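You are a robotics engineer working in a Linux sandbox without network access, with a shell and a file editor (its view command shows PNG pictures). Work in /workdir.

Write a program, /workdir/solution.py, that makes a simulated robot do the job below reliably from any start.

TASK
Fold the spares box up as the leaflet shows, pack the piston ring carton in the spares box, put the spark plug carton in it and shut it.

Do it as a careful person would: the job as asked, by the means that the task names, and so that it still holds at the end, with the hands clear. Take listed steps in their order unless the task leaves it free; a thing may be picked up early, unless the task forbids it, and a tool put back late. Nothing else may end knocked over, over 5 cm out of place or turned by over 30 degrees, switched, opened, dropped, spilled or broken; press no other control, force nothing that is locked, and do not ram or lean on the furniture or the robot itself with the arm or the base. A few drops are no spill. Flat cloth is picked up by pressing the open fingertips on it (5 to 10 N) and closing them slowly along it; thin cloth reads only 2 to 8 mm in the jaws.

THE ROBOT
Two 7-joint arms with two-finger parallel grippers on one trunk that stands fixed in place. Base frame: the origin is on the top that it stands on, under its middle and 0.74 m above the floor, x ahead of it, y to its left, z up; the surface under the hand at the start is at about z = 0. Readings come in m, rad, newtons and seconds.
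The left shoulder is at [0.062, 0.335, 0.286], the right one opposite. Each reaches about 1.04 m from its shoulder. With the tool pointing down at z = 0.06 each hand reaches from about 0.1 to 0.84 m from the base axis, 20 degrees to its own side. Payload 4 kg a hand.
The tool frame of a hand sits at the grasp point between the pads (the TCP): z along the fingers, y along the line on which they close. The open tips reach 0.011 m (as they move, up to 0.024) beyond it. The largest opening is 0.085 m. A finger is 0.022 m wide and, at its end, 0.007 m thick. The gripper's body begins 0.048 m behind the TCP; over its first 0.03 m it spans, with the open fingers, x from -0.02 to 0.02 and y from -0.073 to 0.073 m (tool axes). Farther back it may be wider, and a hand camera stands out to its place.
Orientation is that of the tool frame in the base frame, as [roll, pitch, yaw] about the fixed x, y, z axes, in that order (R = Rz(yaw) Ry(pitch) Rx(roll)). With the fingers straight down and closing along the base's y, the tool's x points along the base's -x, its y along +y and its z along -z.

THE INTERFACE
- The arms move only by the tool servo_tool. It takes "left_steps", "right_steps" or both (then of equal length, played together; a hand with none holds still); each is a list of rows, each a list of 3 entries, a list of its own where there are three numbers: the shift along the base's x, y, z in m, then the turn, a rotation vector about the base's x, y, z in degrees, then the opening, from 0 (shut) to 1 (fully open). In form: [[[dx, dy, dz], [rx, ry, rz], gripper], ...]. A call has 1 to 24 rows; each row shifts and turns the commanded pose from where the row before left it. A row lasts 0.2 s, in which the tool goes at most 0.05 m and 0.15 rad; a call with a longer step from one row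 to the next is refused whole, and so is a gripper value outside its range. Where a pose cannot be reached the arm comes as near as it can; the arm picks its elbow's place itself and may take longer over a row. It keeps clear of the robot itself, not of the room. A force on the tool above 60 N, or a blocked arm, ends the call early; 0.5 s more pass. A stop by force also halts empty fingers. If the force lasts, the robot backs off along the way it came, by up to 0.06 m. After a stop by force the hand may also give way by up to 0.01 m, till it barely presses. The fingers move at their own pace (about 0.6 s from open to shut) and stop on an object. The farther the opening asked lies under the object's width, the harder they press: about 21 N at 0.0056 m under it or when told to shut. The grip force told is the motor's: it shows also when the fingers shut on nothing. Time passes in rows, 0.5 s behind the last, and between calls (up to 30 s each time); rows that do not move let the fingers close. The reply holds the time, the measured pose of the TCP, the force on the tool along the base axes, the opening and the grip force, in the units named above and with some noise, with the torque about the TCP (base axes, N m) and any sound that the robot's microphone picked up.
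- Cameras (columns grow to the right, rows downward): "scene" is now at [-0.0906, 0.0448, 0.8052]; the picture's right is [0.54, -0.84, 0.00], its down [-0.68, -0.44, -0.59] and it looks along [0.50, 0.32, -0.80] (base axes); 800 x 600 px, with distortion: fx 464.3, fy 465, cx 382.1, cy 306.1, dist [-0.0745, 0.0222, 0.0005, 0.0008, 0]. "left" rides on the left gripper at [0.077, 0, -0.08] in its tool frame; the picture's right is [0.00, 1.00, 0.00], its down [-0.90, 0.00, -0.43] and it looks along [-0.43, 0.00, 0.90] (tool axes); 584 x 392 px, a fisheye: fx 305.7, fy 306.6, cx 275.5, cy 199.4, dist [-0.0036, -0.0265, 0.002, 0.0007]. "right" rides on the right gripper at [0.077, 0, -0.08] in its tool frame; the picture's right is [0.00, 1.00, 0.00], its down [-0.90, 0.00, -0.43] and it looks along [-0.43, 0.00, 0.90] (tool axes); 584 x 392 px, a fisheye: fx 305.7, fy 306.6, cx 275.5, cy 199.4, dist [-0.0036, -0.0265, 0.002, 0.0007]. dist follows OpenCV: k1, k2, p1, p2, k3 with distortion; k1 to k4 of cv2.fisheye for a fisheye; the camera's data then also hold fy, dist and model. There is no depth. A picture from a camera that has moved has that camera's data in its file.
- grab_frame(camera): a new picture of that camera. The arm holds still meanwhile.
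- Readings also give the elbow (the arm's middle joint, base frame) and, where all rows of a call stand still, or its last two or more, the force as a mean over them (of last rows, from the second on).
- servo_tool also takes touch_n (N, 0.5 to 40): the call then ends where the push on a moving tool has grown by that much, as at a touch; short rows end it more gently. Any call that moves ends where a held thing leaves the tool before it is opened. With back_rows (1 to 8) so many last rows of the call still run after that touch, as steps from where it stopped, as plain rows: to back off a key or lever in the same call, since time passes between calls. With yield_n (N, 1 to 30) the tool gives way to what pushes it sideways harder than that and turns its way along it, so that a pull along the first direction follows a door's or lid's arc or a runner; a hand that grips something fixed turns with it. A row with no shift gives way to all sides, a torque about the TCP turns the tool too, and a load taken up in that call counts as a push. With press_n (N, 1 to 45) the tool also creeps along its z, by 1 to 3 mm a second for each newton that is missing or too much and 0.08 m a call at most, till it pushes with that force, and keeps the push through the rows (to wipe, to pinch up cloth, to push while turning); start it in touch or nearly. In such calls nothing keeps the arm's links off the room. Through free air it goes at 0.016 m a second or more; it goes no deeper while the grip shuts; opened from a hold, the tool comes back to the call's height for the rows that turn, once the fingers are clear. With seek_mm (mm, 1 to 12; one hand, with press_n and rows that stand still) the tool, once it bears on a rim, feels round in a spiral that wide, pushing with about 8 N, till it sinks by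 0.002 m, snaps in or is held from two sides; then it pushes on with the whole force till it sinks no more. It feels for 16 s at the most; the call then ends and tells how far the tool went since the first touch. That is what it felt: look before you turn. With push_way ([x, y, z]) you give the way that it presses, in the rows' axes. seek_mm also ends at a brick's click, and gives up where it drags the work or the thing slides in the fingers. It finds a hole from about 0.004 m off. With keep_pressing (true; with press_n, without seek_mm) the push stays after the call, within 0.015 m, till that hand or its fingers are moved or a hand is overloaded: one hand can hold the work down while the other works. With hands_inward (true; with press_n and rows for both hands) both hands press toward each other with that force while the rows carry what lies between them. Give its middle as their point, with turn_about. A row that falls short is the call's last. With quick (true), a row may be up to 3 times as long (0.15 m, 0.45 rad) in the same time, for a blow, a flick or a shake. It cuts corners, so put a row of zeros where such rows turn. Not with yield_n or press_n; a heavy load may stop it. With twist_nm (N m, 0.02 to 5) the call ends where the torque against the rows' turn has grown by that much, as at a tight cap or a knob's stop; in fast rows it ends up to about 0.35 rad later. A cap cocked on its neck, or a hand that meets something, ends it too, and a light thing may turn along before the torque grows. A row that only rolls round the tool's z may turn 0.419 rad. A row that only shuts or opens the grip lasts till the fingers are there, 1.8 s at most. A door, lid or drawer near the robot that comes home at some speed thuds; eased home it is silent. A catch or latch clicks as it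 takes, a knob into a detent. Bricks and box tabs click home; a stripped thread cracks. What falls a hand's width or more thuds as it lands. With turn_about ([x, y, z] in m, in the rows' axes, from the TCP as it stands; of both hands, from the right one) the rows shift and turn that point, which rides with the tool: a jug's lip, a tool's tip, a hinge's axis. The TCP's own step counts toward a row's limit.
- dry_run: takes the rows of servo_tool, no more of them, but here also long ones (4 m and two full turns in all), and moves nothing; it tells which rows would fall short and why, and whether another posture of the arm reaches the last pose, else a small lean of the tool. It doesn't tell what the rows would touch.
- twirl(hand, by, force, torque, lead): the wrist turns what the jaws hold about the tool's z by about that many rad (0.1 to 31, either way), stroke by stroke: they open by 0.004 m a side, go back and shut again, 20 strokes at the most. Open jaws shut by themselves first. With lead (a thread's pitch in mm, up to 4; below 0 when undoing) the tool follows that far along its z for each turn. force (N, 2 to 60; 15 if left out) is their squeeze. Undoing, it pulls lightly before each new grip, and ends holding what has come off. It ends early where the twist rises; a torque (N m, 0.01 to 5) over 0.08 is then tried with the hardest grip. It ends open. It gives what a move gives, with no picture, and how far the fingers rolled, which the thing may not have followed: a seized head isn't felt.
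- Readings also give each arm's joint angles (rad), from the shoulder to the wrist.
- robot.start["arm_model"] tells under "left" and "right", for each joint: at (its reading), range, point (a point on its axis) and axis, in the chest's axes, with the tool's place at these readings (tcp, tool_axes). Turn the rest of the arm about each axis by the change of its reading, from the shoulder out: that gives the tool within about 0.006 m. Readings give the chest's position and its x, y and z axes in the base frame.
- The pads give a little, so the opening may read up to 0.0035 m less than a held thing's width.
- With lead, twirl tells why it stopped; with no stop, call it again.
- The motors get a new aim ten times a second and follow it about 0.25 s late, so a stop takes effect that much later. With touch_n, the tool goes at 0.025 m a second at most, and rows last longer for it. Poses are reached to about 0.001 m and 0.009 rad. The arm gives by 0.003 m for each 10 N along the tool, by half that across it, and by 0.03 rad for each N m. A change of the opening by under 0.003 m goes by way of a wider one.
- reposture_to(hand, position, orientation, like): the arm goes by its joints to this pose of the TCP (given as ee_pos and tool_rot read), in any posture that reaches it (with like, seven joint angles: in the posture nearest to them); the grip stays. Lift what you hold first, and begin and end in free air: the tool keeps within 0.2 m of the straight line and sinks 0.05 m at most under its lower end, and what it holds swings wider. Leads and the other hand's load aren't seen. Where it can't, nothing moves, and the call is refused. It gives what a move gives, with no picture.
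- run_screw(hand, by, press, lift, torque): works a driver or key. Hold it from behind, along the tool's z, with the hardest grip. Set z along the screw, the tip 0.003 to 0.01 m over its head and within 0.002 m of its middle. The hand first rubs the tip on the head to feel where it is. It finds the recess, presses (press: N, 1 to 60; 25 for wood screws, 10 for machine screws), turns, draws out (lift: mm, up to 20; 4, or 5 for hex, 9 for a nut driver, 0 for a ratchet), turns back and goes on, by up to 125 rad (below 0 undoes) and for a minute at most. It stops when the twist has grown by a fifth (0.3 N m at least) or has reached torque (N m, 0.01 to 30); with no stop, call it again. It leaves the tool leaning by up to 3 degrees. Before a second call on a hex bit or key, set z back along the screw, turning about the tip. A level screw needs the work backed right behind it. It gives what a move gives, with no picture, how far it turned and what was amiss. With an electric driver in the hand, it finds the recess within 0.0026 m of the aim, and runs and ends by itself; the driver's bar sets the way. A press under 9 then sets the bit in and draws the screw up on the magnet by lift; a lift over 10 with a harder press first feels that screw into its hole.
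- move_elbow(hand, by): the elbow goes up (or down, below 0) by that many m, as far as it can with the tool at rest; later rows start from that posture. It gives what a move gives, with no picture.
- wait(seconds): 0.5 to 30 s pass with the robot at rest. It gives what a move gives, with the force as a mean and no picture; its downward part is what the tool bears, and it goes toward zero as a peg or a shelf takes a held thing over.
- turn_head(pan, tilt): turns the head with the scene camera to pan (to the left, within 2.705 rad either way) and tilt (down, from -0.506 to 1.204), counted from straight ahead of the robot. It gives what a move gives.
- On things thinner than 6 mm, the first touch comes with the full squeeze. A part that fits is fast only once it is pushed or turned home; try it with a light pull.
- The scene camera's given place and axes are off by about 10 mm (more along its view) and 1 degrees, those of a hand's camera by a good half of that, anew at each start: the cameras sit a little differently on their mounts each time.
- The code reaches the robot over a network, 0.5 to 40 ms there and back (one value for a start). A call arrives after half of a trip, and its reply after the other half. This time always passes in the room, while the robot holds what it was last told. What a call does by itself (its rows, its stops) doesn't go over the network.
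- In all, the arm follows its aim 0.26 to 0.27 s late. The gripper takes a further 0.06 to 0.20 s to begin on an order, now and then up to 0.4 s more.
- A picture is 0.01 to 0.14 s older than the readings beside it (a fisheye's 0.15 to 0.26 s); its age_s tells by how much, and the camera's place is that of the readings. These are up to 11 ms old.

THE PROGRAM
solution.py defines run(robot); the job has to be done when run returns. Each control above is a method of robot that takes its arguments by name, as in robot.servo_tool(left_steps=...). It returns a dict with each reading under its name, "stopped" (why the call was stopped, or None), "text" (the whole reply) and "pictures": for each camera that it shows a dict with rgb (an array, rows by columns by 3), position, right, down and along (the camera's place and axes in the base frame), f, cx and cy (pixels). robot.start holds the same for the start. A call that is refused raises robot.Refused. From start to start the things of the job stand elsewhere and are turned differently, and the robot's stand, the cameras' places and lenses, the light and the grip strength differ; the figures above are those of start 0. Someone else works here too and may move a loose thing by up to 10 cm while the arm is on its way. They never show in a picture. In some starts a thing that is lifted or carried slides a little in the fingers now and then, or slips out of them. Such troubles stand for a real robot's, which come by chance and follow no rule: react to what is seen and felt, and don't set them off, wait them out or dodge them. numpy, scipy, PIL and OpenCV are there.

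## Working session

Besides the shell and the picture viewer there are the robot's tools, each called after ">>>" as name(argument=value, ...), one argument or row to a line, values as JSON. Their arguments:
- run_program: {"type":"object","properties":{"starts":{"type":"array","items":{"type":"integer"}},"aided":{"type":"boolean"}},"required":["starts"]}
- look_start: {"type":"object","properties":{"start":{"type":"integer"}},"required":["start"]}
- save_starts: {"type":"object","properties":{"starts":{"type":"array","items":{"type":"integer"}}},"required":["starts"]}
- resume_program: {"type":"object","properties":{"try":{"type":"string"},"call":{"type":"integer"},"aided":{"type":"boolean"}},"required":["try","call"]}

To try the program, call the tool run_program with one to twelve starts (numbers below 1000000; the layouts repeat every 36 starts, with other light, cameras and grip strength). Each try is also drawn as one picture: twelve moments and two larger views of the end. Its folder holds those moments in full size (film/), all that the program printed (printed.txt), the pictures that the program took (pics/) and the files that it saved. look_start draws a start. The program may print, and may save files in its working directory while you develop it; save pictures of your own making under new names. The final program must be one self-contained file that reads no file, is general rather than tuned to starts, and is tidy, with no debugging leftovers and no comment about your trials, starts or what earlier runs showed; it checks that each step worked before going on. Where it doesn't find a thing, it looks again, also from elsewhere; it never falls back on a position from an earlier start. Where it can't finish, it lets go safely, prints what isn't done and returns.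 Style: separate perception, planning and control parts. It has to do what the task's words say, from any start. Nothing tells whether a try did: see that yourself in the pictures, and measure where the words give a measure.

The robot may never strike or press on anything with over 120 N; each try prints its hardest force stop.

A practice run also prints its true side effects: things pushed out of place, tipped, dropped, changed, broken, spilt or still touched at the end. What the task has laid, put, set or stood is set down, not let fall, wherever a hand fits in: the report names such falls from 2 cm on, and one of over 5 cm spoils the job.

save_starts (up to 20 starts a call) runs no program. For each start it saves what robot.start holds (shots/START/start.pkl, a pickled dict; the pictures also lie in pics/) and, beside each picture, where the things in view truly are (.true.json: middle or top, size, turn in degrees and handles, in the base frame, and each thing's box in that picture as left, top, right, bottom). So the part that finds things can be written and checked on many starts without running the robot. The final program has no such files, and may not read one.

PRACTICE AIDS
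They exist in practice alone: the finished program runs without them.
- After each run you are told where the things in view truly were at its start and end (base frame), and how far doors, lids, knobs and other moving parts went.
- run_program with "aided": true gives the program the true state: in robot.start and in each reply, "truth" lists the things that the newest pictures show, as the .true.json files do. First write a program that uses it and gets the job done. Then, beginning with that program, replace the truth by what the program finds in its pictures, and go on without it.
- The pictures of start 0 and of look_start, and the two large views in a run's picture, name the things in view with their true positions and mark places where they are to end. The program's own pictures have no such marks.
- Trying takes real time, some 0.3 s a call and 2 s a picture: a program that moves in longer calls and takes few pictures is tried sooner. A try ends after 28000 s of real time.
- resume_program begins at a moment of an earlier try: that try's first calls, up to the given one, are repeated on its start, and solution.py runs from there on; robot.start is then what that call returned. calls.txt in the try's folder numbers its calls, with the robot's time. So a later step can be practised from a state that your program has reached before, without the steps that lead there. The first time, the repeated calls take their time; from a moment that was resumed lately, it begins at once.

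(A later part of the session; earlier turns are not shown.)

```bash
cd /workdir && cat src/a_head.py src/b_model.py src/c_perc.py
```

```text
"""Fold the spares box up from its flat blank, pack the two cartons in it and shut it.

Lengths are in metres, angles in degrees.  The box has a frame of its own: u points from the lid
to the front wall, v to the left of u, z up.  The "far" parts lie at +v, the "near" ones at -v.
"""
import re
from collections import namedtuple
from contextlib import suppress
from functools import partial
from itertools import product, takewhile

import cv2
import numpy as np
from scipy.spatial.transform import Rotation

# ============================================================================= geometry

UP = np.array([0.0, 0.0, 1.0])
LEFT, RIGHT = "left", "right"


class Setback(Exception):
    """A step did not go as planned; it may be tried again after a new look."""


class Unfinished(Exception):
    """The job cannot be brought to its end."""


def vec(*values):
    return np.array(values, float)


def norm(v):
    return float(np.linalg.norm(v))


def unit(vectors):
    return vectors / (np.linalg.norm(vectors, axis=-1, keepdims=True) + 1e-12)


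def dot(a, b):
    return (a * b).sum(axis=-1)


def turned(axis, angle):
    return cv2.Rodrigues(np.radians(angle) * np.asarray(axis, float))[0]


def rot_x(angle):
    return turned((1, 0, 0), angle)


def rot_y(angle):
    return turned((0, 1, 0), angle)


def rot_z(angle):
    return turned(UP, angle)


def heading(azimuth):
    return vec(np.cos(np.radians(azimuth)), np.sin(np.radians(azimuth)), 0)


def azimuth_of(v):
    return float(np.degrees(np.arctan2(v[1], v[0])))


def wrap(angle, period=360):
    return (angle + period / 2) % period - period / 2


def slope(way, angle):
    """The level direction `way`, raised by `angle`."""
    return way * np.cos(np.radians(angle)) + UP * np.sin(np.radians(angle))


class Frame:
    """A place and heading on the table."""

    def __init__(self, xy, yaw):
        self.origin = vec(xy[0], xy[1], 0)
        self.yaw = float(yaw)
        self.R = rot_z(yaw)

    def world(self, points):
        return self.origin + np.asarray(points, float) @ self.R.T

    def local(self, points):
        return (np.asarray(points, float) - self.origin) @ self.R

    def moved(self, du=0.0, dv=0.0, turn=0.0):
        return Frame(self.world((du, dv, 0)), self.yaw + turn)

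    def near(self, other, distance, angle):
        return norm(self.origin - other.origin) < distance and abs(wrap(self.yaw - other.yaw)) < angle


def footprint(place, length, width):
    return place.world([(a * length / 2, b * width / 2, 0) for a, b in ((1, 1), (-1, 1), (-1, -1), (1, -1))])


def gap_between(a, b):
    """The room between two convex outlines on the table; below zero where they overlap."""
    a, b = np.asarray(a)[:, :2], np.asarray(b)[:, :2]
    edges = np.vstack([np.roll(a, 1, axis=0) - a, np.roll(b, 1, axis=0) - b])
    normals = unit(edges[:, ::-1] * (1, -1))
    on_a, on_b = a @ normals.T, b @ normals.T
    return float(np.maximum(on_a.min(0) - on_b.max(0), on_b.min(0) - on_a.max(0)).max())


# ============================================================================= the things of the job

CARD = 0.003                                    # thickness; the creases lie half-way up
FRONT, BACK, SIDE = 0.0715, -0.0716, 0.0865     # where the walls' creases lie
WALL, WALL_TOP, INNER_WALL, LID, FLAP, WING = 0.051, 0.0069, 0.0493, 0.1332, 0.0433, 0.0435
LID_SIDE = 0.082
RIM = 0.054                                     # height of the folded walls

Panel = namedtuple("Panel", "parent crease outward outline")
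Carton = namedtuple("Carton", "name size tint berth")


def draw_blank():
    """The die-cut blank: each panel with its parent, a point of its crease and its outline."""
    def panel(parent, crease, outward, outline):
        corners = np.array(outline, float) / 1000
        if cv2.contourArea(corners.astype(np.float32), oriented=True) < 0:
            corners = corners[::-1]
        return Panel(parent, vec(*crease, CARD / 2), heading(outward), corners)

    def both_sides(half):
        return half + [(u, -v) for u, v in reversed(half)]

    panels = {
        "base": panel(None, (0, 0), 0, both_sides([(-71.6, 86.5), (71.5, 86.5)])),
        "front wall": panel("base", (FRONT, 0), 0, both_sides([(71.5, 88), (122.5, 88)])),
        "wall top": panel("front wall", (0.1225, 0), 0, both_sides([(122.5, 82), (129.4, 82)])),
        "inner wall": panel("wall top", (0.1294, 0), 0, both_sides(
            [(129.4, 82), (178.7, 82), (178.7, 63), (181.5, 63), (181.5, 30), (178.7, 30)])),
        "back wall": panel("base", (BACK, 0), 180, both_sides([(-71.6, 86.8), (-122.5, 86.8)])),
        "lid": panel("back wall", (-0.1225, 0), 180, both_sides([(-122.5, 82), (-255.7, 82)])),
        "flap": panel("lid", (-0.2557, 0), 180, both_sides([(-255.7, 77.5), (-299, 66)])),
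    }
    for side, s in (("far", 1), ("near", -1)):
        panels[f"{side} side"] = panel(
            "base", (0, s * SIDE), s * 90,
            [(-68.3, s * 86.5), (68.3, s * 86.5), (68.3, s * 137.5), (-68.3, s * 137.5)])
        for end, f in (("front", 1), ("back", -1)):
            ear = [(68.3, 89.8), (127.6 + f, 89.8), (127.6 + f, 124.4), (109.4, 135.5), (68.3, 135.5)]
            panels[f"{side} {end} ear"] = panel(
                f"{side} side", (f * 0.0683, 0), 90 - 90 * f, [(f * u, s * v) for u, v in ear])
        wing = [(-125, 82), (-132, 94.5), (-146, 108.6), (-174, 125.5), (-231, 125.5), (-248.5, 82)]
        panels[f"{side} wing"] = panel("lid", (0, s * LID_SIDE), s * 90, [(u, s * v) for u, v in wing])
    return panels


PANELS = draw_blank()
CARTONS = (Carton("piston ring carton", (0.070, 0.050, 0.018), (-1, 0, 1), (-0.004, 0.024)),
           Carton("spark plug carton", (0.088, 0.024, 0.022), (0, 1, -1), (-0.004, -0.037)))


def leading_panels(names):
    """Those of the panels that do not hang on another one of them."""
    return [name for name in names if PANELS[name].parent not in names]


class Box:
    """Where the box lies and how far each of its panels is folded."""

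    def __init__(self, frame, angles=None):
        self.frame = frame
        self.angles = dict.fromkeys(PANELS, 0.0) if angles is None else dict(angles)

    def changed(self, frame=None, angles=()):
        return Box(frame or self.frame, {**self.angles, **dict(angles)})

    def placements(self):
        """For each panel the turn and shift that take it from the drawing into the base frame."""
        placed = {}
        for name, panel in PANELS.items():
            if panel.parent is None:
                placed[name] = self.frame.R, self.frame.origin
                continue
            R, t = placed[panel.parent]
            fold = turned(np.cross(panel.outward, UP), self.angles[name])
            placed[name] = R @ fold, t + R @ (panel.crease - fold @ panel.crease)
        return placed

    def polygons(self):
        return [np.insert(PANELS[name].outline, 2, CARD, axis=1) @ R.T + t
                for name, (R, t) in self.placements().items()]

    def walls(self):
        """The panels that stand up from the table."""
        return [polygon for polygon in self.polygons() if polygon[:, 2].max() > 0.012]

    def rim_points(self):
        """Points all along the outlines of the panels."""
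        return np.vstack([corners + share * (np.roll(corners, 1, axis=0) - corners)
                          for corners in self.polygons() for share in (0, 0.25, 0.5, 0.75)])

    def height(self):
        return float(self.rim_points()[:, 2].max())


def carton_outline(carton, place, margin=0.0):
    return footprint(place, carton.size[0] + 2 * margin, carton.size[1] + 2 * margin)


# ============================================================================= perception

Edges = namedtuple("Edges", "panel spot outward cut")

MOUNT_DOUBT = vec(0.012, 0.012, 0.012, 0.006, 0.006, 0.010)     # of a camera's given turn and place
ALL_TURNS = range(-180, 180, 3)
BLANK_SEEN, CARTON_SEEN = 0.035, 0.07           # scores that chance likenesses stay under
SURE, PLAUSIBLE = 0.55, 0.35                    # shares of a panel's edges that a picture bears out
LEANING_DOUBT = 1.1                             # how much better a leaning carton has to fit than a flat one


def sample_edges():
    """Evenly spaced spots on the panels' outlines, and whether the card is cut or creased there."""
    rows = []
    for index, panel in enumerate(PANELS.values()):
        for a, b in zip(panel.outline, np.roll(panel.outline, -1, axis=0)):
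            count = int(norm(b - a) / 0.01 + 0.3)
            outward = vec(b[1] - a[1], a[0] - b[0], 0) / norm(b - a)
            for k in range(count):
                spot = vec(*a + (b - a) * (k + 0.5) / count, CARD / 2)
                beyond = tuple((spot + 0.0005 * outward)[:2])
                joined = any(cv2.pointPolygonTest(other.outline.astype(np.float32), beyond, False) > 0
                             for other in PANELS.values())
                rows.append((index, spot, outward, not joined))
    return Edges(*map(np.array, zip(*rows)))


def half_planes(outline):
    hull = cv2.convexHull(outline.astype(np.float32))[:, 0].astype(float)
    normals = unit(np.roll(hull, -1, axis=0) - hull)[:, ::-1] * (1, -1)
    return normals, (normals * hull).sum(axis=1)


EDGES = sample_edges()
PANEL_BOUNDS = [half_planes(panel.outline) for panel in PANELS.values()]


def hand_spheres(pose, carries_camera):
    """Spheres (centre and radius) that cover a hand, as far as it can get in a camera's way."""
    half = pose.opening / 2
    spheres = [(0, side * y, z, radius) for side in (1, -1) for y, z, radius in (
        (half + 0.003, 0.014, 0.015), (half + 0.006, -0.004, 0.018), (0.8 * half + 0.016, -0.025, 0.022),
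        (0.5 * half + 0.036, -0.045, 0.022), (0.055, -0.065, 0.024), (0.015, -0.06, 0.034))]
    if not carries_camera:
        spheres += [(0.07, 0, -0.09, 0.04)] + [(0, 0, -z, 0.055) for z in np.arange(0.1, 0.34, 0.04)]
    spheres = np.array(spheres)
    return np.column_stack([pose.p + spheres[:, :3] @ pose.R.T, spheres[:, 3]])


def card_tint(rgb):
    return rgb[..., 1] - 0.85 * rgb[..., 2]


class View:
    """A picture, with the means to find the points of the room in it."""

    def __init__(self, picture, mount, spheres):
        self.picture = picture
        self.rgb = cv2.GaussianBlur(picture["rgb"].astype(np.float32), (0, 0), 0.7)
        self.axes = np.array([picture[name] for name in ("right", "down", "along")], float)
        self.mount = mount
        self.spheres = spheres

    @property
    def eye(self):
        return self.picture["position"] - self.mount[3:] @ self.axes

    @property
    def middle(self):
        """The point of the table at which the camera looks."""
        return self.eye - self.axes[2] * self.eye[2] / self.axes[2, 2]

    def pixels(self, points):
        lens, k = self.picture, self.picture["dist"]
        seen = (points - self.eye) @ self.axes.T
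        x, y, z = np.moveaxis(seen + np.cross(self.mount[:3], seen), -1, 0)
        if lens["model"] == "fisheye":
            radius = np.hypot(x, y) + 1e-9
            t = np.minimum(np.arctan2(radius, z), 1.4)
            scale = t * np.polyval([*k[::-1], 1], t * t) / radius
            x, y = x * scale, y * scale
        else:
            a, b = np.clip([x, y] / np.maximum(z, 1e-3), -1.5, 1.5)
            r2 = a * a + b * b
            scale = 1 + r2 * (k[0] + r2 * (k[1] + r2 * k[4])) + 2 * (k[2] * b + k[3] * a)
            x, y = a * scale + k[3] * r2, b * scale + k[2] * r2
        return np.stack([lens["f"] * x + lens["cx"], lens["fy"] * y + lens["cy"]], axis=-1)

    def shows(self, points):
        """Whether these points lie within the picture and behind no hand."""
        pixels, rays = self.pixels(points), points - self.eye
        length = np.linalg.norm(rays, axis=-1)
        shown = ((pixels > 3) & (pixels < vec(*self.rgb.shape[1::-1]) - 4)).all(axis=-1)
        shown &= rays @ self.axes[2] > 0.55 * length
        for *centre, radius in self.spheres:
            along = np.clip(rays @ (centre - self.eye) / length, 0, length)
            shown &= norm(centre - self.eye) ** 2 - along ** 2 > radius ** 2
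        return shown

    def plan(self, middle, reach, cell, height):
        """The picture redrawn from straight above, and where that drawing is to be trusted."""
        steps = np.arange(-round(reach / cell), round(reach / cell) + 1) * cell
        x, y = np.meshgrid(middle[0] + steps, middle[1] + steps)
        points = np.dstack([x, y, np.full_like(x, height)])
        blur = cell * self.picture["f"] / self.eye[2] / 3
        rgb = cv2.remap(cv2.GaussianBlur(self.rgb, (0, 0), blur), self.pixels(points).astype(np.float32),
                        None, cv2.INTER_LINEAR)
        return rgb, self.shows(points)


# ----------------------------------------------------------------------------- coarse search

def stand_out(image, known, cells):
    """How much each known cell differs from its surroundings."""
    weight = known.astype(np.float32)
    around = cv2.GaussianBlur(image * weight, (0, 0), cells) / (cv2.GaussianBlur(weight, (0, 0), cells) + 1e-6)
    return (image - around) * weight


def best_match(view, contrast, middle, cell, height, shapes, rim):
    """Slide each of `shapes` (a place with its polygons) over a plan; give the best place and its score."""
    best = -np.inf, None
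    for place, polygons in shapes:
        shadows = [(view.eye + (p - view.eye) * ((view.eye[2] - height) / np.maximum(view.eye[2] - p[:, 2:], 0.1))
                    - place.origin)[:, :2] / cell for p in polygons]
        half = min(int(np.abs(np.vstack(shadows)).max() + 2.5 * rim / cell), len(contrast) // 2)
        mask = np.zeros((2 * half + 1,) * 2, np.float32)
        for shadow in shadows:
            cv2.fillPoly(mask, [np.round((shadow + half) * 16).astype(np.int32)], 1, shift=4)
        stencil = cv2.GaussianBlur(mask, (0, 0), 0.8) - cv2.GaussianBlur(mask, (0, 0), rim / cell)
        scores = cv2.filter2D(contrast, -1, stencil / np.abs(stencil).sum(), borderType=cv2.BORDER_CONSTANT)
        _, score, _, spot = cv2.minMaxLoc(scores)
        if score > best[0]:
            best = score, Frame(middle[:2] + (vec(*spot) - len(contrast) // 2) * cell, place.yaw)
    return best


def search_box(view, box, reach, turns):
    """The place, within `reach` of where `box` is thought to be, at which its outline fits best."""
    cell, middle = 0.004, box.frame.origin
    rgb, known = view.plan(middle, reach + 0.3, cell, CARD)
    contrast = np.clip(stand_out(np.log(np.maximum(card_tint(rgb), 0) + 15), known, 3), -0.2, 0.2)
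    turned_boxes = [box.changed(box.frame.moved(turn=turn)) for turn in turns]
    score, place = best_match(view, contrast, middle, cell, CARD,
                              [(b.frame, b.polygons()) for b in turned_boxes], 0.012)
    return box.changed(place), score


def carton_corners(carton, place, tilt):
    """The corners of a carton that rests on the table with one end raised by `tilt`."""
    corners = np.array([*product((-0.5, 0.5), repeat=3)]) * carton.size @ rot_y(tilt)
    return place.world(corners - UP * corners[:, 2].min())


def match_carton(view, carton, place, tilt, reach, cell, turns):
    """The place, within `reach` of `place`, at which the carton's colour best fills its silhouette."""
    def silhouette(place):
        corners = carton_corners(carton, place, tilt)
        return place, [corners[cv2.convexHull(view.pixels(corners).astype(np.float32), returnPoints=False)[:, 0]]]

    height = carton_corners(carton, place, tilt)[:, 2].mean() + 0.2 * carton.size[2]
    rgb, known = view.plan(place.origin, reach, cell, height)
    colour = np.clip(rgb @ np.float32(carton.tint) / (rgb.mean(axis=2) + 60), 0, 0.6)
    return best_match(view, stand_out(colour, known, 0.02 / cell) / 0.6, place.origin, cell, height,
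                      [silhouette(place.moved(turn=turn)) for turn in turns], 0.008)


def search_carton(view, carton, walls):
    """Where the carton is, and a score.  If it leans on one of `walls`, the place is raised with its middle."""
    def refine(tilt):
        _, place = match_carton(view, carton, rough, tilt, 0.09, 0.002, range(0, 360 if tilt else 180, 6))
        score, place = match_carton(view, carton, place, tilt, 0.08, 0.0012, range(-6, 7, 2))
        place.origin[2] = carton_corners(carton, place, tilt)[:, 2].mean() - carton.size[2] / 2
        return place, score / (LEANING_DOUBT if tilt else 1)

    _, rough = match_carton(view, carton, Frame(view.middle, 90), 0, 0.4, 0.003, np.arange(-90, 90, 7.5))
    by_a_wall = any(gap_between(carton_outline(carton, rough), wall) < 0.012 for wall in walls)
    return max(map(refine, (0, 35, 55, 75) if by_a_wall else (0,)), key=lambda found: found[1])


def clutter_in(views, middle):
    """A function that tells how much fine detail the table shows within an outline near `middle`."""
    cell, reach, maps = 0.002, 0.25, []
    for view in views:
        rgb, known = view.plan(middle, reach, cell, 0)
        shades = np.log(rgb + 30)
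        detail = np.abs(cv2.GaussianBlur(shades, (0, 0), 1) - cv2.GaussianBlur(shades, (0, 0), 4)).max(axis=2)
        maps.append(np.where(known, detail, 1))
    detail = np.min(maps, axis=0)

    def clutter(outline):
        mask = np.zeros(detail.shape, np.uint8)
        cv2.fillConvexPoly(mask, np.round(((outline - middle)[:, :2] + reach) / cell).astype(np.int32), 1)
        return float(np.percentile(detail[mask > 0], 99.5))

    return clutter


# ----------------------------------------------------------------------------- fitting the box

class Outline:
    """The edges of a box that a view ought to show.

    Most show as a fall from the card's colour to the table's, or to the dark of a cut face.  On
    raised panels the cuts across the flutes show as a rippled band instead, and a face that lies
    in the shade shows as a rise in brightness.
    """

    def __init__(self, view, box):
        self.view = view
        R, t = self._placements(box)
        turns, shifts = R[EDGES.panel], t[EDGES.panel]
        faces, outward = turns[:, :, 2], np.einsum("nij,nj->ni", turns, EDGES.outward)
        rays = np.einsum("nij,nj->ni", turns, EDGES.spot) + shifts - view.eye
        pixel = np.linalg.norm(rays, axis=1) / view.picture["f"]
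        cut_width = EDGES.cut * -dot(unit(rays), outward) * CARD / pixel
        rippled = (cut_width > 1.8) & (np.abs(EDGES.outward[:, 1]) > 0.8) & (np.abs(faces[:, 2]) < 0.7)
        to_face = -np.sign(dot(faces, rays)) * ~rippled
        spots = EDGES.spot + CARD / 2 * np.where(EDGES.cut[:, None], to_face[:, None] * UP, EDGES.outward)
        points = np.einsum("nij,nj->ni", turns, spots) + shifts

        rays, along = points - view.eye, np.cross(faces, outward)
        across = unit(np.cross(rays, along))
        across *= (np.sign(dot(across, outward)) * pixel)[:, None]
        inside, owner = self._first_hits(R, t, rays - 2.5 * across)
        outside, _ = self._first_hits(R, t, rays + 3 * across)
        slack = 0.003 / np.linalg.norm(rays, axis=1)
        falls = np.isfinite(inside) & (np.isinf(outside) | (cut_width > 1.3) & (outside > 1 + slack))
        keep = (np.where(rippled, outside > 1 - slack, falls) & ((owner == EDGES.panel) | (inside > 1 - slack))
                & view.shows(points + 3 * across) & view.shows(points - 3 * across))

        self.panel, self.spots, self.rippled, points = EDGES.panel[keep], spots[keep], rippled[keep], points[keep]
        self.raised = points[:, 2] > 0.012
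        self.pixels = view.pixels(points)
        self.stride = view.pixels(points + 0.0012 * along[keep]) - self.pixels
        self.normals = unit(self.stride[:, ::-1] * (1, -1))
        self.normals *= np.sign(dot(self.normals, view.pixels(points + across[keep]) - self.pixels))[:, None]

    @staticmethod
    def _placements(box):
        return map(np.array, zip(*box.placements().values()))

    def _first_hits(self, R, t, rays):
        """At what multiple of its length each ray first meets the card, and on which panel."""
        depths = np.full((len(PANELS), len(rays)), np.inf)
        for index, (normals, limits) in enumerate(PANEL_BOUNDS):
            eye, ways = (self.view.eye - t[index]) @ R[index], rays @ R[index]
            depth = (np.clip(eye[2], 0, CARD) - eye[2]) / (ways[:, 2] + 1e-12)
            hit = (depth > 0) & ((eye[:2] + depth[:, None] * ways[:, :2]) @ normals.T < limits + 0.0004).all(axis=1)
            depths[index, hit] = depth[hit]
        return depths.min(axis=0), depths.argmin(axis=0)

    def find(self, reach):
        """How many pixels off each spot its edge lies, and how clear it is (0 to 1)."""
        if not len(self.pixels):
            return np.zeros(0), np.zeros(0)
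        offsets = np.arange(-reach - 2, reach + 2.1, 0.5)
        middle = self.pixels[:, None] + offsets[:, None] * self.normals[:, None]
        lines = np.array([cv2.remap(self.view.rgb, (middle + k * self.stride[:, None]).astype(np.float32),
                                    None, cv2.INTER_LINEAR) for k in range(-4, 5)])
        tint, brightness, green = card_tint(lines).mean(axis=0), lines[..., 1].mean(axis=0), lines[:, :, 2:-2, 1]
        rise = 0.2 * self.raised[:, None] * (brightness[:, 4:] - brightness[:, :-4])
        ripple = np.abs(green[:-4] - 2 * green[2:-2] + green[4:]).mean(axis=0)
        signal = np.where(self.rippled[:, None], ripple, np.maximum(tint[:, :-4] - tint[:, 4:], rise))
        full = np.where(self.rippled[:, None], 0.25 * green.mean(axis=0) + 2, 0.2 * tint[:, :-4] + 2)
        before, top, after = signal[:, :-2], signal[:, 1:-1], signal[:, 2:]
        clear = np.clip(top / np.maximum(full[:, 1:-1], 2), 0, 1) * ((top >= before) & (top > after))
        offsets = offsets[3:-3] + np.clip(0.25 * (before - after) / np.minimum(before - 2 * top + after, -1e-6), -1, 1)
        best = np.arange(len(top)), (clear * np.abs(top) ** 0.5 * np.exp(-0.5 * (offsets / reach) ** 2)).argmax(axis=1)
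        return offsets[best], clear[best]

    def drift(self, box):
        """How far the spots move across their edges when the box, or the view's mount, is changed."""
        R, t = self._placements(box)
        points = np.einsum("nij,nj->ni", R[self.panel], self.spots) + t[self.panel]
        return dot(self.view.pixels(points) - self.pixels, self.normals)

    def backing(self, reach=1.5):
        """For each spot, from 0 to 1, how well the picture bears it out."""
        offsets, clear = self.find(reach)
        return clear * (np.abs(offsets) <= reach)


def fit_box(views, box, loose=(), calibrate=False, reaches=(10, 6, 3, 2)):
    """Adjust the box's place and folds, and on request the camera's mount, to the edges in view."""
    names = [name for name in PANELS if name in loose or abs(box.angles[name]) > 3]
    doubt = np.r_[0.01, 0.01, 3, [12 if name in loose else 3 for name in names], MOUNT_DOUBT[:6 * calibrate]]
    start, given, change = box, views[0].mount, np.zeros(len(doubt))

    def apply(change):
        amounts = change * doubt
        for view in views if calibrate else ():
            view.mount = given + amounts[-6:]
        return start.changed(start.frame.moved(*amounts[:3]),
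                             {name: start.angles[name] + by for name, by in zip(names, amounts[3:])})

    def drift(outlines, change):
        changed = apply(change)
        return np.concatenate([outline.drift(changed) for outline in outlines])

    for reach in reaches:
        outlines = [Outline(view, box) for view in views]
        offsets, clear = map(np.concatenate, zip(*(outline.find(reach) for outline in outlines)))
        slopes = np.column_stack([drift(outlines, change + 0.01 * way) / 0.01 for way in np.eye(len(doubt))])
        step = np.zeros(len(doubt))
        for spread in np.geomspace(reach, max(0.6, reach / 6), 8):
            weighted = slopes.T * clear / (1 + ((offsets - slopes @ step) / spread) ** 2) ** 2
            step = np.linalg.solve(weighted @ slopes + np.eye(len(doubt)), weighted @ offsets - change)
        change += step
        box = apply(change)
    return box


def agreement(views, box, panels=PANELS):
    """The share of these panels' edges, and of those that hang on them, that the views bear out."""
    wanted = set(panels)
    for name, panel in PANELS.items():
        if panel.parent in wanted:
            wanted.add(name)
    indices = [index for index, name in enumerate(PANELS) if name in wanted]
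    outlines = [Outline(view, box) for view in views]
    backing = np.concatenate([outline.backing()[np.isin(outline.panel, indices)] for outline in outlines])
    return backing.sum() / (len(backing) + 1)


def support(views, box, reach=1.5):
    """A score that grows with each edge that the views bear out, and falls with each that they do not."""
    return sum((Outline(view, box).backing(reach) - 0.45).sum() for view in views)


def search_folds(views, box, panels):
    """Try the panels at all angles, two at a time; give the few boxes that the views bear out best."""
    for names in dict.fromkeys((tuple(panels[:2]), tuple(panels[-2:]))):
        trials = [box.changed(angles=zip(names, angles)) for angles in product(range(-10, 106, 5), repeat=len(names))]
        trials.sort(key=lambda trial: -support(views, trial, 3))
        box = trials[0]
    return trials[:4]


def recognise(views, guesses, panels):
    """The box as the views show it, with `panels` at whatever angles they stand; None if in doubt."""
    def certainty(box):
        return min([agreement(views, box) - 0.1, *(agreement(views, box, [name]) for name in leading_panels(panels))])

    def best_of(known, starts):
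        return max(known + [fit_box(views, start, panels) for start in starts], key=partial(support, views))

    best = best_of([], guesses)
    best = best_of([best], search_folds(views, best, panels))
    if certainty(best) < SURE:
        best = best_of([best], [search_box(views[-1], guess, 0.12, range(-60, 61, 3))[0] for guess in guesses])
        best = best_of([best], search_folds(views, guesses[-1].changed(best.frame), panels))
    return best if certainty(best) > PLAUSIBLE else None
```

```bash
cd /workdir && cat src/d_control.py src/e_plan.py src/f_watch.py
```

```text
# ============================================================================= control

Pose = namedtuple("Pose", "p R opening")        # of a TCP in the base frame; the opening in metres

FULL_OPENING = 0.085
FINGER_WIDTH, FINGER_END = 0.022, 0.007
TOOL_DOWN = np.diag([-1.0, 1.0, -1.0])
SHOULDERS = {LEFT: vec(0.062, 0.335, 0.286), RIGHT: vec(0.062, -0.335, 0.286)}
UPPER_ARM, FOREARM, WRIST_TO_TCP = 0.421, 0.314, 0.31


def tip_reach(opening):
    """How far the fingertips stand out beyond the TCP."""
    return float(np.interp(opening / FULL_OPENING, (0.25, 0.5, 0.75, 0.9, 1),
                           (0.0239, 0.022, 0.018, 0.0142, 0.0108)))


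def attitude(camera, toward=0, lean=0):
    """Fingers down, the camera's side at azimuth `camera`, the hand leaning toward an azimuth."""
    return rot_z(toward) @ rot_y(lean) @ rot_z(camera + 180 - toward) @ TOOL_DOWN


def tip_pose(frame, point, R, opening=0.0):
    """The middle between the fingertips at `point`; point and attitude are given in `frame`."""
    R = frame.R @ R
    return Pose(frame.world(point) - R[:, 2] * tip_reach(opening), R, opening)


def tip_corners(R, across=(-FINGER_END, FINGER_END)):
    return np.array([R @ (x, y, 0) for x in (-FINGER_WIDTH / 2, FINGER_WIDTH / 2) for y in across])


def leading(corners, way):
    """The corner, or the middle of the edge, that comes first along `way`."""
    ahead = corners @ way
    weights = np.exp((ahead - ahead.max()) / 0.0015)
    point = weights @ corners / weights.sum()
    return point + way * (ahead.max() - point @ way)


def touch_pose(frame, point, R, way):
    """Shut fingers that meet `point` with whatever corner comes first along `way`."""
    return tip_pose(frame, np.asarray(point) - leading(tip_corners(R), way), R)


def raised(pose, clearance):
    """The pose, lifted if need be till its fingertips are as high as `clearance` asks there."""
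    tip = pose.p + pose.R[:, 2] * tip_reach(pose.opening)
    return pose._replace(p=pose.p + UP * max(0, clearance(tip) - tip[2]))


def wrist_of(pose):
    return pose.p - WRIST_TO_TCP * pose.R[:, 2]


def wrist_distance(hand, pose):
    return norm(wrist_of(pose) - SHOULDERS[hand])


def upper_arm_rise(hand, pose):
    """The slope of the upper arm when the elbow stands as high as it can."""
    reach = wrist_of(pose) - SHOULDERS[hand]
    spread = (UPPER_ARM ** 2 + reach @ reach - FOREARM ** 2) / (2 * UPPER_ARM * norm(reach))
    return float(np.degrees(np.arcsin(reach[2] / norm(reach)) + np.arccos(min(spread, 1))))


def upright_posture(hand, pose):
    """Joint angles near those that reach `pose` with the elbow over the line from shoulder to wrist."""
    reach, mirror = wrist_of(pose) - SHOULDERS[hand], -1 if hand == LEFT else 1
    outward, rise = azimuth_of(reach), upper_arm_rise(hand, pose)
    bend = np.degrees(np.arccos(min(1, (reach @ reach - UPPER_ARM ** 2 - FOREARM ** 2) / (2 * UPPER_ARM * FOREARM))))
    twist = wrap(azimuth_of(pose.R[:, 0]) - outward)
    return np.radians([mirror * outward, 90 - rise, 0, bend, 0, 90 + rise - bend, mirror * twist])


def blend(start, end, share):
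    turn = Rotation.from_matrix(end.R @ start.R.T).as_rotvec()
    return Pose(start.p + (end.p - start.p) * share,
                Rotation.from_rotvec(turn * share).as_matrix() @ start.R,
                start.opening + (end.opening - start.opening) * share)


class Arms:
    """Moves the hands along paths of poses and keeps what they last felt and heard."""

    def __init__(self, robot):
        self.robot = robot
        self.reading = robot.start
        self.clicks = 0
        self.aim = {hand: self.measured(hand) for hand in SHOULDERS}

    def measured(self, hand):
        return Pose(np.array(self.reading[f"{hand}_ee_pos"], float),
                    Rotation.from_euler("xyz", self.reading[f"{hand}_tool_rot"]).as_matrix(),
                    min(FULL_OPENING, max(0.0, self.reading[f"{hand}_width"])))

    def tip(self, hand):
        pose = self.measured(hand)
        return pose.p + pose.R[:, 2] * tip_reach(pose.opening)

    def force(self, hand):
        return np.array(self.reading.get(f"{hand}_mean force", self.reading[f"{hand}_force"]), float)

    def wait(self, seconds):
        self._take(self.robot.wait(seconds=seconds))

    def straighten(self, hand):
        """Stand the elbow up again; as the hand turns, it wanders toward the other arm."""
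        if abs(self.reading[f"{hand}_joint angles"][2]) < 0.25:
            return
        pose = self.aim[hand]
        with suppress(self.robot.Refused):
            self._take(self.robot.reposture_to(
                hand=hand, position=pose.p.tolist(), orientation=Rotation.from_matrix(pose.R).as_euler("xyz").tolist(),
                like=upright_posture(hand, pose).tolist()))
            self.aim[hand] = self.measured(hand)._replace(opening=pose.opening)

    def _take(self, reading):
        self.reading = reading
        for heard in re.findall(r"heard:(.*)", reading["text"]):
            self.clicks += heard.count("click")

    def _rows(self, hand, path, step):
        rows, last = [], self.aim[hand]
        for pose in path:
            turn = Rotation.from_matrix(pose.R @ last.R.T).magnitude()
            count = max(1, int(np.ceil(max(norm(pose.p - last.p) / step, turn / 0.13) - 1e-6)))
            rows += [blend(last, pose, (k + 1) / count) for k in range(count)]
            last = pose
        return rows

    def move(self, hand, path, step=0.04, rest=0, touch=None):
        """Follow `path` at `step` a row, then keep still for `rest` rows.

        With `touch` (N) the move ends at a contact, and tells whether there was one.
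        """
        rows = self._rows(hand, path, step) + [path[-1]] * rest
        while rows:
            part, steps, last = rows[:24], [], self.aim[hand]
            for pose in part:
                turn = Rotation.from_matrix(pose.R @ last.R.T).as_rotvec(degrees=True)
                steps.append([(pose.p - last.p).tolist(), turn.tolist(),
                              float(np.clip(pose.opening / FULL_OPENING, 0, 1))])
                last = pose
            options = {"touch_n": touch} if touch else {}
            self._take(self.robot.servo_tool(**{f"{hand}_steps": steps}, **options))
            text, here = self.reading["text"], self.measured(hand)
            if not self.reading["stopped"] and "short by" not in text:
                self.aim[hand], rows = last, rows[24:]
                continue
            row = re.search(r"stopped in row (\d+)", text)
            done = min(int(row.group(1)), len(part)) if row else len(part)
            self.aim[hand] = here._replace(opening=part[done - 1].opening)
            if "left the tool" in text:         # such a stop also takes the other hand's push away
                other = RIGHT if hand == LEFT else LEFT
                pushing = self.aim[other]
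                self.aim[other] = self.measured(other)._replace(opening=pushing.opening)
                self.move(other, [pushing], step=0.005)
                rows = self._rows(hand, rows[done:], step)
            elif touch and "now lies on the row" in text:
                return True
            else:
                raise Setback(f"the {hand} hand was stopped or fell short")
        return False

    def shift(self, hand, by, **options):
        return self.move(hand, [self.aim[hand]._replace(p=self.aim[hand].p + by)], **options)

    def set_opening(self, hand, opening, rest=3):
        self.move(hand, [self.aim[hand]._replace(opening=opening)], rest=rest)

    def _swing(self, hand, start, end):
        """Poses from `start` to `end` that never turn the camera's side through the shoulder."""
        def split(pose, near):
            axis = np.cross(-UP, pose.R[:, 2])
            lean = axis / (norm(axis) + 1e-12) * np.arctan2(norm(axis), -pose.R[2, 2])
            camera = azimuth_of((Rotation.from_rotvec(-lean).as_matrix() @ pose.R)[:, 0])
            free = azimuth_of(wrist_of(pose) - SHOULDERS[hand]) + near
            return lean, free + wrap(camera - free)

        twist = np.degrees(self.reading[f"{hand}_joint angles"][6])
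        lean0, camera0 = split(start, -twist if hand == LEFT else twist)
        lean1, camera1 = split(end, 0)
        count = int(max(norm(end.p - start.p) / 0.035, abs(camera1 - camera0) / 30)) + 1
        return [blend(start, end, k)._replace(
            R=Rotation.from_rotvec(lean0 + (lean1 - lean0) * k).as_matrix()
            @ attitude(camera0 + (camera1 - camera0) * k)) for k in np.linspace(0, 1, count + 1)]

    def fly(self, hand, pose, clearance):
        """Through free air: up, across with the tips above `clearance(place)`, and down to `pose`."""
        across = self._swing(hand, raised(self.aim[hand], clearance), raised(pose, clearance))
        self.move(hand, [raised(passing, clearance) for passing in across] + [pose], rest=2)
        # Each stop in free air tells something of the arm's steady offset from its aim.
        offset = self.measured(hand).p - pose.p
        self.aim[hand] = pose._replace(p=pose.p + offset * np.interp(norm(offset), (0.004, 0.008), (0.4, 0.9)))

    def lower(self, hand, pose):
        """Go down to `pose` slowly, feeling for anything that has come in the way."""
        if self.move(hand, [pose], step=0.005, rest=1, touch=6):
            raise Setback(f"something is in the {hand} hand's way")

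    def withdraw(self):
        """Let go of the card and take both hands out of the work, the less loaded one first."""
        for hand in sorted(SHOULDERS, key=lambda hand: norm(self.force(hand))):
            with suppress(Setback):
                if self.measured(hand).opening > self.aim[hand].opening + 0.001:
                    self.set_opening(hand, self.measured(hand).opening + 0.015)
                along = self.aim[hand].R[:, 2]
                self.shift(hand, along * min(0, self.tip(hand)[2] - 0.19) / -along[2], step=0.015)

    def press(self, hand, newtons):
        """From just above the flat card, bear straight down on it."""
        lowest = self.tip(hand)[2] + tip_corners(self.aim[hand].R)[:, 2].min()
        self.shift(hand, UP * (CARD - newtons / 4500 - lowest), step=0.005, rest=2)
        for _ in range(5):
            missing = UP * newtons - self.force(hand)
            if abs(missing[2]) < 3.5 and norm(missing[:2]) < 3.5:
                return
            self.shift(hand, -missing / (3000, 3000, 2200), step=0.005, rest=2)
        if self.force(hand)[2] < 0.6 * newtons:
            raise Setback("the box could not be held down")


# ============================================================================= planning

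# The box is folded where both arms reach every edge of it with an upright hand; for the lid it is
# drawn further along, away from the left shoulder.
TRAY_PLACE = Frame(rot_z(-45) @ (0.105, 0.525, 0), -45)
LID_PLACE = TRAY_PLACE.moved(0.095)
PARKING = TRAY_PLACE.world((0.29, 0, 0))
EASY_REACH = 0.70                               # from shoulder to wrist
EASY_RISE = 80                                  # of the upper arm; a steeper one swings round
HIGH_WAY = 0.32                                 # clear of all that stands on the table
FRONT_LINE = -0.018                             # v at which the right hand works on the front wall
FINGER_ROOM = 0.008                             # between a carton and each open pad

TRIES = 4                                       # at any one step

RIGHT_READY = tip_pose(TRAY_PLACE, (0.345, -0.13, 0.15), attitude(45, -90, 15))
RIGHT_AWAY = tip_pose(TRAY_PLACE, (0.515, -0.42, 0.32), attitude(45))

# A lookout gives u and v of the point looked at, the hand's distance and the side of its camera.
BLANK_LOOKOUTS = ((-0.05, 0, 0.24, 150), (-0.05, 0, 0.24, 90), (0.06, 0, 0.2, 0))
TABLE_LOOKOUTS = ((0.165, 0, 0.24, 0), (0.315, 0, 0.24, 0), (0.42, 0, 0.24, 45), (0.2, 0.1, 0.24, 90),
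                  (0, 0.05, 0.24, 90), (-0.15, 0.05, 0.24, 90))

Fold = namedtuple("Fold", "panel crease outward length overfold seconds sink")

# Card keeps a little over half of a fold, and more when the fold is held: hence the overfolds.
FAR_SIDE = Fold("far side", (0, SIDE), 90, WALL, 147, 8, 0.004)
NEAR_SIDE = Fold("near side", (0, -SIDE), -90, WALL, 147, 8, 0.004)
FAR_WING = Fold("far wing", (-0.2, LID_SIDE), 90, WING, 155, 8, 0)
NEAR_WING = Fold("near wing", (-0.2, -LID_SIDE), -90, WING, 157, 8, 0)
# The flap is creased less, so that it springs against the front wall and keeps the lid shut.
LID_FLAP = Fold("flap", (-0.2557, 0), 180, FLAP, 108, 1, 0)
HALF_ROLLED = {"front wall": 50, "wall top": 54, "inner wall": 52}      # sprung back, with the tabs out
LID_AJAR = {"back wall": 88, "lid": 78, "flap": 85}


def clearance_over(boxes, least=0.05, most=HIGH_WAY, margin=0.018):
    """How high the fingertips have to pass over any of these shapes, as a function of the place."""
    rim = np.vstack([box.rim_points() for box in boxes])

    def clearance(place):
        beyond = np.maximum(np.linalg.norm(rim[:, :2] - place[:2], axis=1) - 0.07, 0)
        return np.clip((rim[:, 2] + margin - beyond).max(), least, most)

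    return clearance


def viewpoint(hand, target, distance, camera):
    """A pose whose tool points at `target`, leaning no more than the arm's ease asks."""
    toward = azimuth_of(SHOULDERS[hand] - target)
    attitudes = [attitude(camera, toward, lean) for lean in sorted(range(-36, 41, 2), key=abs)]
    poses = [Pose(target - R[:, 2] * distance, R, 0.0) for R in attitudes]
    return min(poses, key=lambda pose: max(0, wrist_distance(hand, pose) + 0.02 - EASY_REACH)
               + max(0, upper_arm_rise(hand, pose) - EASY_RISE) / 100)


def box_lookouts(boxes, panels):
    """From where to look at these panels: the best place first, then others."""
    u = -0.14 if {"lid", "far wing", "near wing", "flap"} & set(panels) else 0
    distance = max(0.21, *(box.height() + 0.06 for box in boxes))
    return ((u, -0.02, distance, 90), (u - 0.04, 0, distance + 0.03, 45),
            (u + 0.04, 0.03, distance + 0.03, 120), (u, 0, distance + 0.03, 0))


def holding_attitude(frame, spot, left_elbow):
    """For the right hand: lean away from the far edge, within reach and clear of the left arm."""
    upper_arm = np.linspace(SHOULDERS[LEFT], left_elbow, 20)

    def strain(R):
        pose = tip_pose(frame, (*spot, 0.02), R)
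        room = np.linalg.norm(upper_arm - wrist_of(pose), axis=1).min()
        return max(0, wrist_distance(RIGHT, pose) - EASY_REACH) + max(0, 0.18 - room)

    return min((attitude(90, toward, lean) for lean in range(21, 42, 2) for toward in (-80, -95, -65, -50, -40, -30)
                if lean * np.sin(np.radians(-toward)) > 20), key=strain)


def front_point(wall, bend, along=INNER_WALL):
    """A point of the inner wall, with the front wall raised by `wall` and the inner wall bent on."""
    way = heading(0)
    return (vec(FRONT, FRONT_LINE, CARD / 2) + WALL * slope(way, wall)
            + WALL_TOP * slope(way, wall + bend / 2) + along * slope(way, wall + bend))


def lid_point(wall, lid, along, outside=CARD / 2):
    """A point of the lid's middle line, with the back wall and the lid folded by these angles."""
    way = heading(180)
    return (vec(BACK, 0, CARD / 2) + WALL * slope(way, wall) + along * slope(way, wall + lid)
            + outside * slope(way, wall + lid - 90))


def working_room(box):
    """The part of the table that the blank and the fingers round it will sweep over."""
    fingers = [(0.222, FRONT_LINE + v, 0) for v in (-0.015, 0.015)] + [*product((-0.13, 0.13), (-0.16, 0.16), [0])]
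    points = np.vstack([box.rim_points(), Box(TRAY_PLACE).rim_points(), TRAY_PLACE.world(fingers)])
    return cv2.convexHull(points[:, :2].astype(np.float32))[:, 0].astype(float)


def grip_outline(carton, place):
    """The room that the open fingers take on both sides of a carton."""
    return footprint(place, 0.03, carton.size[1] + 2 * (FINGER_ROOM + 0.014))


def carton_grip(carton, place, floor, opening):
    """The left hand upright over a carton that lies on `floor`, closing across its width."""
    outward = azimuth_of(place.origin - SHOULDERS[LEFT])
    R = attitude(outward + wrap(place.yaw - outward, 180))
    tips = floor + carton.size[2] - 0.013
    return Pose(place.origin + UP * (tips + tip_reach(carton.size[1])), R, opening)


def floor_under(place, box):
    return CARD if np.abs(box.frame.local(place.origin)).max() < SIDE else 0.0


def roomy_place(carton, box, cartons):
    """The nearest place to which a carton can slide, so that the open fingers fit round it."""
    start = cartons[carton]
    hindrances = [(polygon, 0.006) for polygon in box.walls()]
    hindrances += [(carton_outline(other, place), -0.006) for other, place in cartons.items() if other != carton]

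    def room(place):
        return min((gap_between(grip_outline(carton, place), outline) - wanted for outline, wanted in hindrances),
                   default=1)

    def reachable(place):
        return all(gap_between(carton_outline(carton, place), outline)
                   > min(0, gap_between(carton_outline(carton, start), outline)) for outline, _ in hindrances)

    if room(start) > 0:
        return start
    places = [place for way in range(0, 360, 30) for place in takewhile(
        reachable, (start.moved(*distance * heading(way)[:2]) for distance in np.arange(0.005, 0.051, 0.005)))]
    return max(places, key=lambda place: min(room(place), 0.006) - 0.1 * norm(place.origin - start.origin),
               default=start)


def cartons_in_the_way(box, cartons):
    room = working_room(box)
    return [carton for carton, place in cartons.items() if gap_between(carton_outline(carton, place), room) < 0.006]


def parking_place(carton, box, cartons, clutter):
    """A bare spot beside the working room, where the left hand can leave a carton and fetch it again."""
    room = working_room(box)
    others = [(carton_outline(other, place), grip_outline(other, place))
              for other, place in cartons.items() if other != carton]

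    def free(place):
        body, grip = carton_outline(carton, place), grip_outline(carton, place)
        return (gap_between(body, room) > 0.015 and TRAY_PLACE.local(body)[:, 1].max() < 0.1
                and wrist_distance(LEFT, carton_grip(carton, place, 0, 0)) < EASY_REACH + 0.015
                and all(min(gap_between(body, other_body), gap_between(grip, other_body),
                            gap_between(body, other_grip)) > 0.012 for other_body, other_grip in others))

    def drawback(place):
        busy = max(clutter(carton_outline(carton, place, 0.005)), clutter(grip_outline(carton, place)))
        return max(busy, 0.08) + 0.3 * norm(place.origin - PARKING)

    places = [TRAY_PLACE.moved(*spot) for spot in product(
        np.arange(0.2, 0.44, 0.01), np.arange(-0.12, 0.09, 0.01), (0, 45, 90, 135))]
    places = list(filter(free, places))
    if not places:
        raise Unfinished(f"there is no room to set the {carton.name} aside")
    return min(places, key=drawback)


def is_tucked_in(box):
    """Whether the lid is so far down that its flap has to be behind the front wall."""
    return box.angles["back wall"] + box.angles["lid"] > 157


def is_shut(box):
    return box.angles["back wall"] > 78 and box.angles["back wall"] + box.angles["lid"] > 175


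def lies_inside(carton, place, box):
    """In the box, and clear of where the wings and the flap come down."""
    u, v, _ = box.frame.local(carton_outline(carton, place)).T
    return u.min() > BACK and u.max() < 0.054 and np.abs(v).max() < 0.077

# ============================================================================= keeping watch

class Watch:
    """Knows where the things are, and takes the cameras round to find out."""

    def __init__(self, robot, arms):
        self.robot = robot
        self.arms = arms
        self.mount = np.zeros(6)                # of the left hand's camera
        self.box = None                         # as it should be by now
        self.last_seen = None
        self.cartons = {}                       # where each was last seen
        self.in_view = []                       # the cartons seen at the last inspection
        self.right_away = False

    def expect(self, frame=None, angles=()):
        self.box = self.box.changed(frame, angles)

    def guesses(self):
        """The box as it should be, and as it is if the last moves came to nothing."""
        return [self.box] if self.last_seen in (None, self.box) else [self.box, self.last_seen]

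    def fly(self, hand, pose):
        if hand == RIGHT and self.right_away:
            self.right_away = False
            self.arms.fly(RIGHT, RIGHT_READY, lambda place: HIGH_WAY)
        self.arms.fly(hand, pose, clearance_over(self.guesses()))

    def right_aside(self):
        if not self.right_away and norm(self.arms.aim[RIGHT].p - RIGHT_READY.p) > 0.01:
            self.fly(RIGHT, RIGHT_READY)
            self.arms.straighten(RIGHT)

    def right_well_away(self):
        if not self.right_away:
            self.arms.fly(RIGHT, RIGHT_AWAY, lambda place: HIGH_WAY)
            self.arms.straighten(RIGHT)
            self.right_away = True

    def shoot(self, camera=LEFT):
        picture = self.robot.grab_frame(camera=camera)["pictures"][camera]
        spheres = np.vstack([hand_spheres(self.arms.measured(hand), hand == camera) for hand in SHOULDERS])
        return View(picture, self.mount if camera == LEFT else np.zeros(6), spheres)

    def look(self, frame, u, v, distance, camera):
        self.fly(LEFT, viewpoint(LEFT, frame.world((u, v, 0)), distance, frame.yaw + camera))
        self.arms.straighten(LEFT)
        return self.shoot()

    def head_views(self):
        yield self.shoot("scene")
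        for pan in (0.6, 0.0, 1.2, -0.6):
            self.robot.turn_head(pan=pan, tilt=1.0)
            yield self.shoot("scene")

    def find_blank(self):
        for view in self.head_views():
            self.box, score = search_box(view, Box(Frame(view.middle, 0)), 0.3, ALL_TURNS)
            if score < BLANK_SEEN:
                continue
            if not self.box.frame.near(TRAY_PLACE, 0.42, 75):
                raise Unfinished("the blank lies where the two hands cannot work on it")
            self.right_well_away()
            if self.measure_blank():
                return
        raise Unfinished("the blank is not to be found")

    def measure_blank(self):
        """Three views of the blank tell both its exact place and how the hand's camera sits."""
        self.mount = np.zeros(6)
        views = [self.look(self.box.frame, *lookout) for lookout in BLANK_LOOKOUTS]
        box, _ = search_box(views[1], self.box, 0.12, ALL_TURNS)
        self.box = self.last_seen = fit_box(views, box, calibrate=True, reaches=(24, 16, 10, 6, 3, 2, 2))
        self.mount = views[0].mount
        return min(agreement([view], self.box) for view in views) > 0.65

    def inspect(self, panels=()):
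        """Look the box over from above, to learn where it lies now and how `panels` stand."""
        views = []
        for lookout in box_lookouts(self.guesses(), panels):
            try:
                self.right_aside()
                views = views[-1:] + [self.look(self.box.frame, *lookout)]
            except Setback:
                self.arms.withdraw()
                continue
            box = recognise(views, self.guesses(), list(panels))
            if box:
                self.box = self.last_seen = box
                self.in_view = [carton for carton in CARTONS if self.spot(carton, views[-1:])]
                return
        raise Unfinished("the box cannot be made out")

    def confirm(self):
        """Make sure, from where the left hand is, that the box still lies as it was seen."""
        views = [self.shoot()]
        box = fit_box(views, self.box, reaches=(8, 5, 3))
        if agreement(views, box) < 0.3:
            raise Setback("the box is not where it was seen")

    def spot(self, carton, views, may_lean=True):
        walls = self.box.walls() if may_lean else []
        place, score = max((search_carton(view, carton, walls) for view in views), key=lambda found: found[1])
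        if score > CARTON_SEEN:
            self.cartons[carton] = place
        return score > CARTON_SEEN

    def look_over_table(self):
        self.right_well_away()
        return [self.look(TRAY_PLACE, *lookout) for lookout in TABLE_LOOKOUTS[:2]]

    def find_cartons(self, cartons=CARTONS):
        views = self.look_over_table()
        for carton in cartons:
            further = ([self.look(TRAY_PLACE, *lookout)] for lookout in TABLE_LOOKOUTS[2:])
            if not (self.spot(carton, views) or any(self.spot(carton, more) for more in further)):
                raise Unfinished(f"the {carton.name} is not to be found")

    def hover_over(self, carton):
        """Bring the open left hand over the carton, till it is seen right under the fingers."""
        self.right_well_away()
        for may_lean in (True, True, True, False, False):       # glare can make a flat one seem to lean
            place = self.cartons[carton]
            self.fly(LEFT, carton_grip(carton, place, 0.07, FULL_OPENING))
            if not self.spot(carton, [self.shoot()], may_lean):
                self.find_cartons([carton])
            if self.cartons[carton].near(place, 0.02, 180):
                return self.cartons[carton]
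        raise Setback(f"the {carton.name} is not where it was seen")
```

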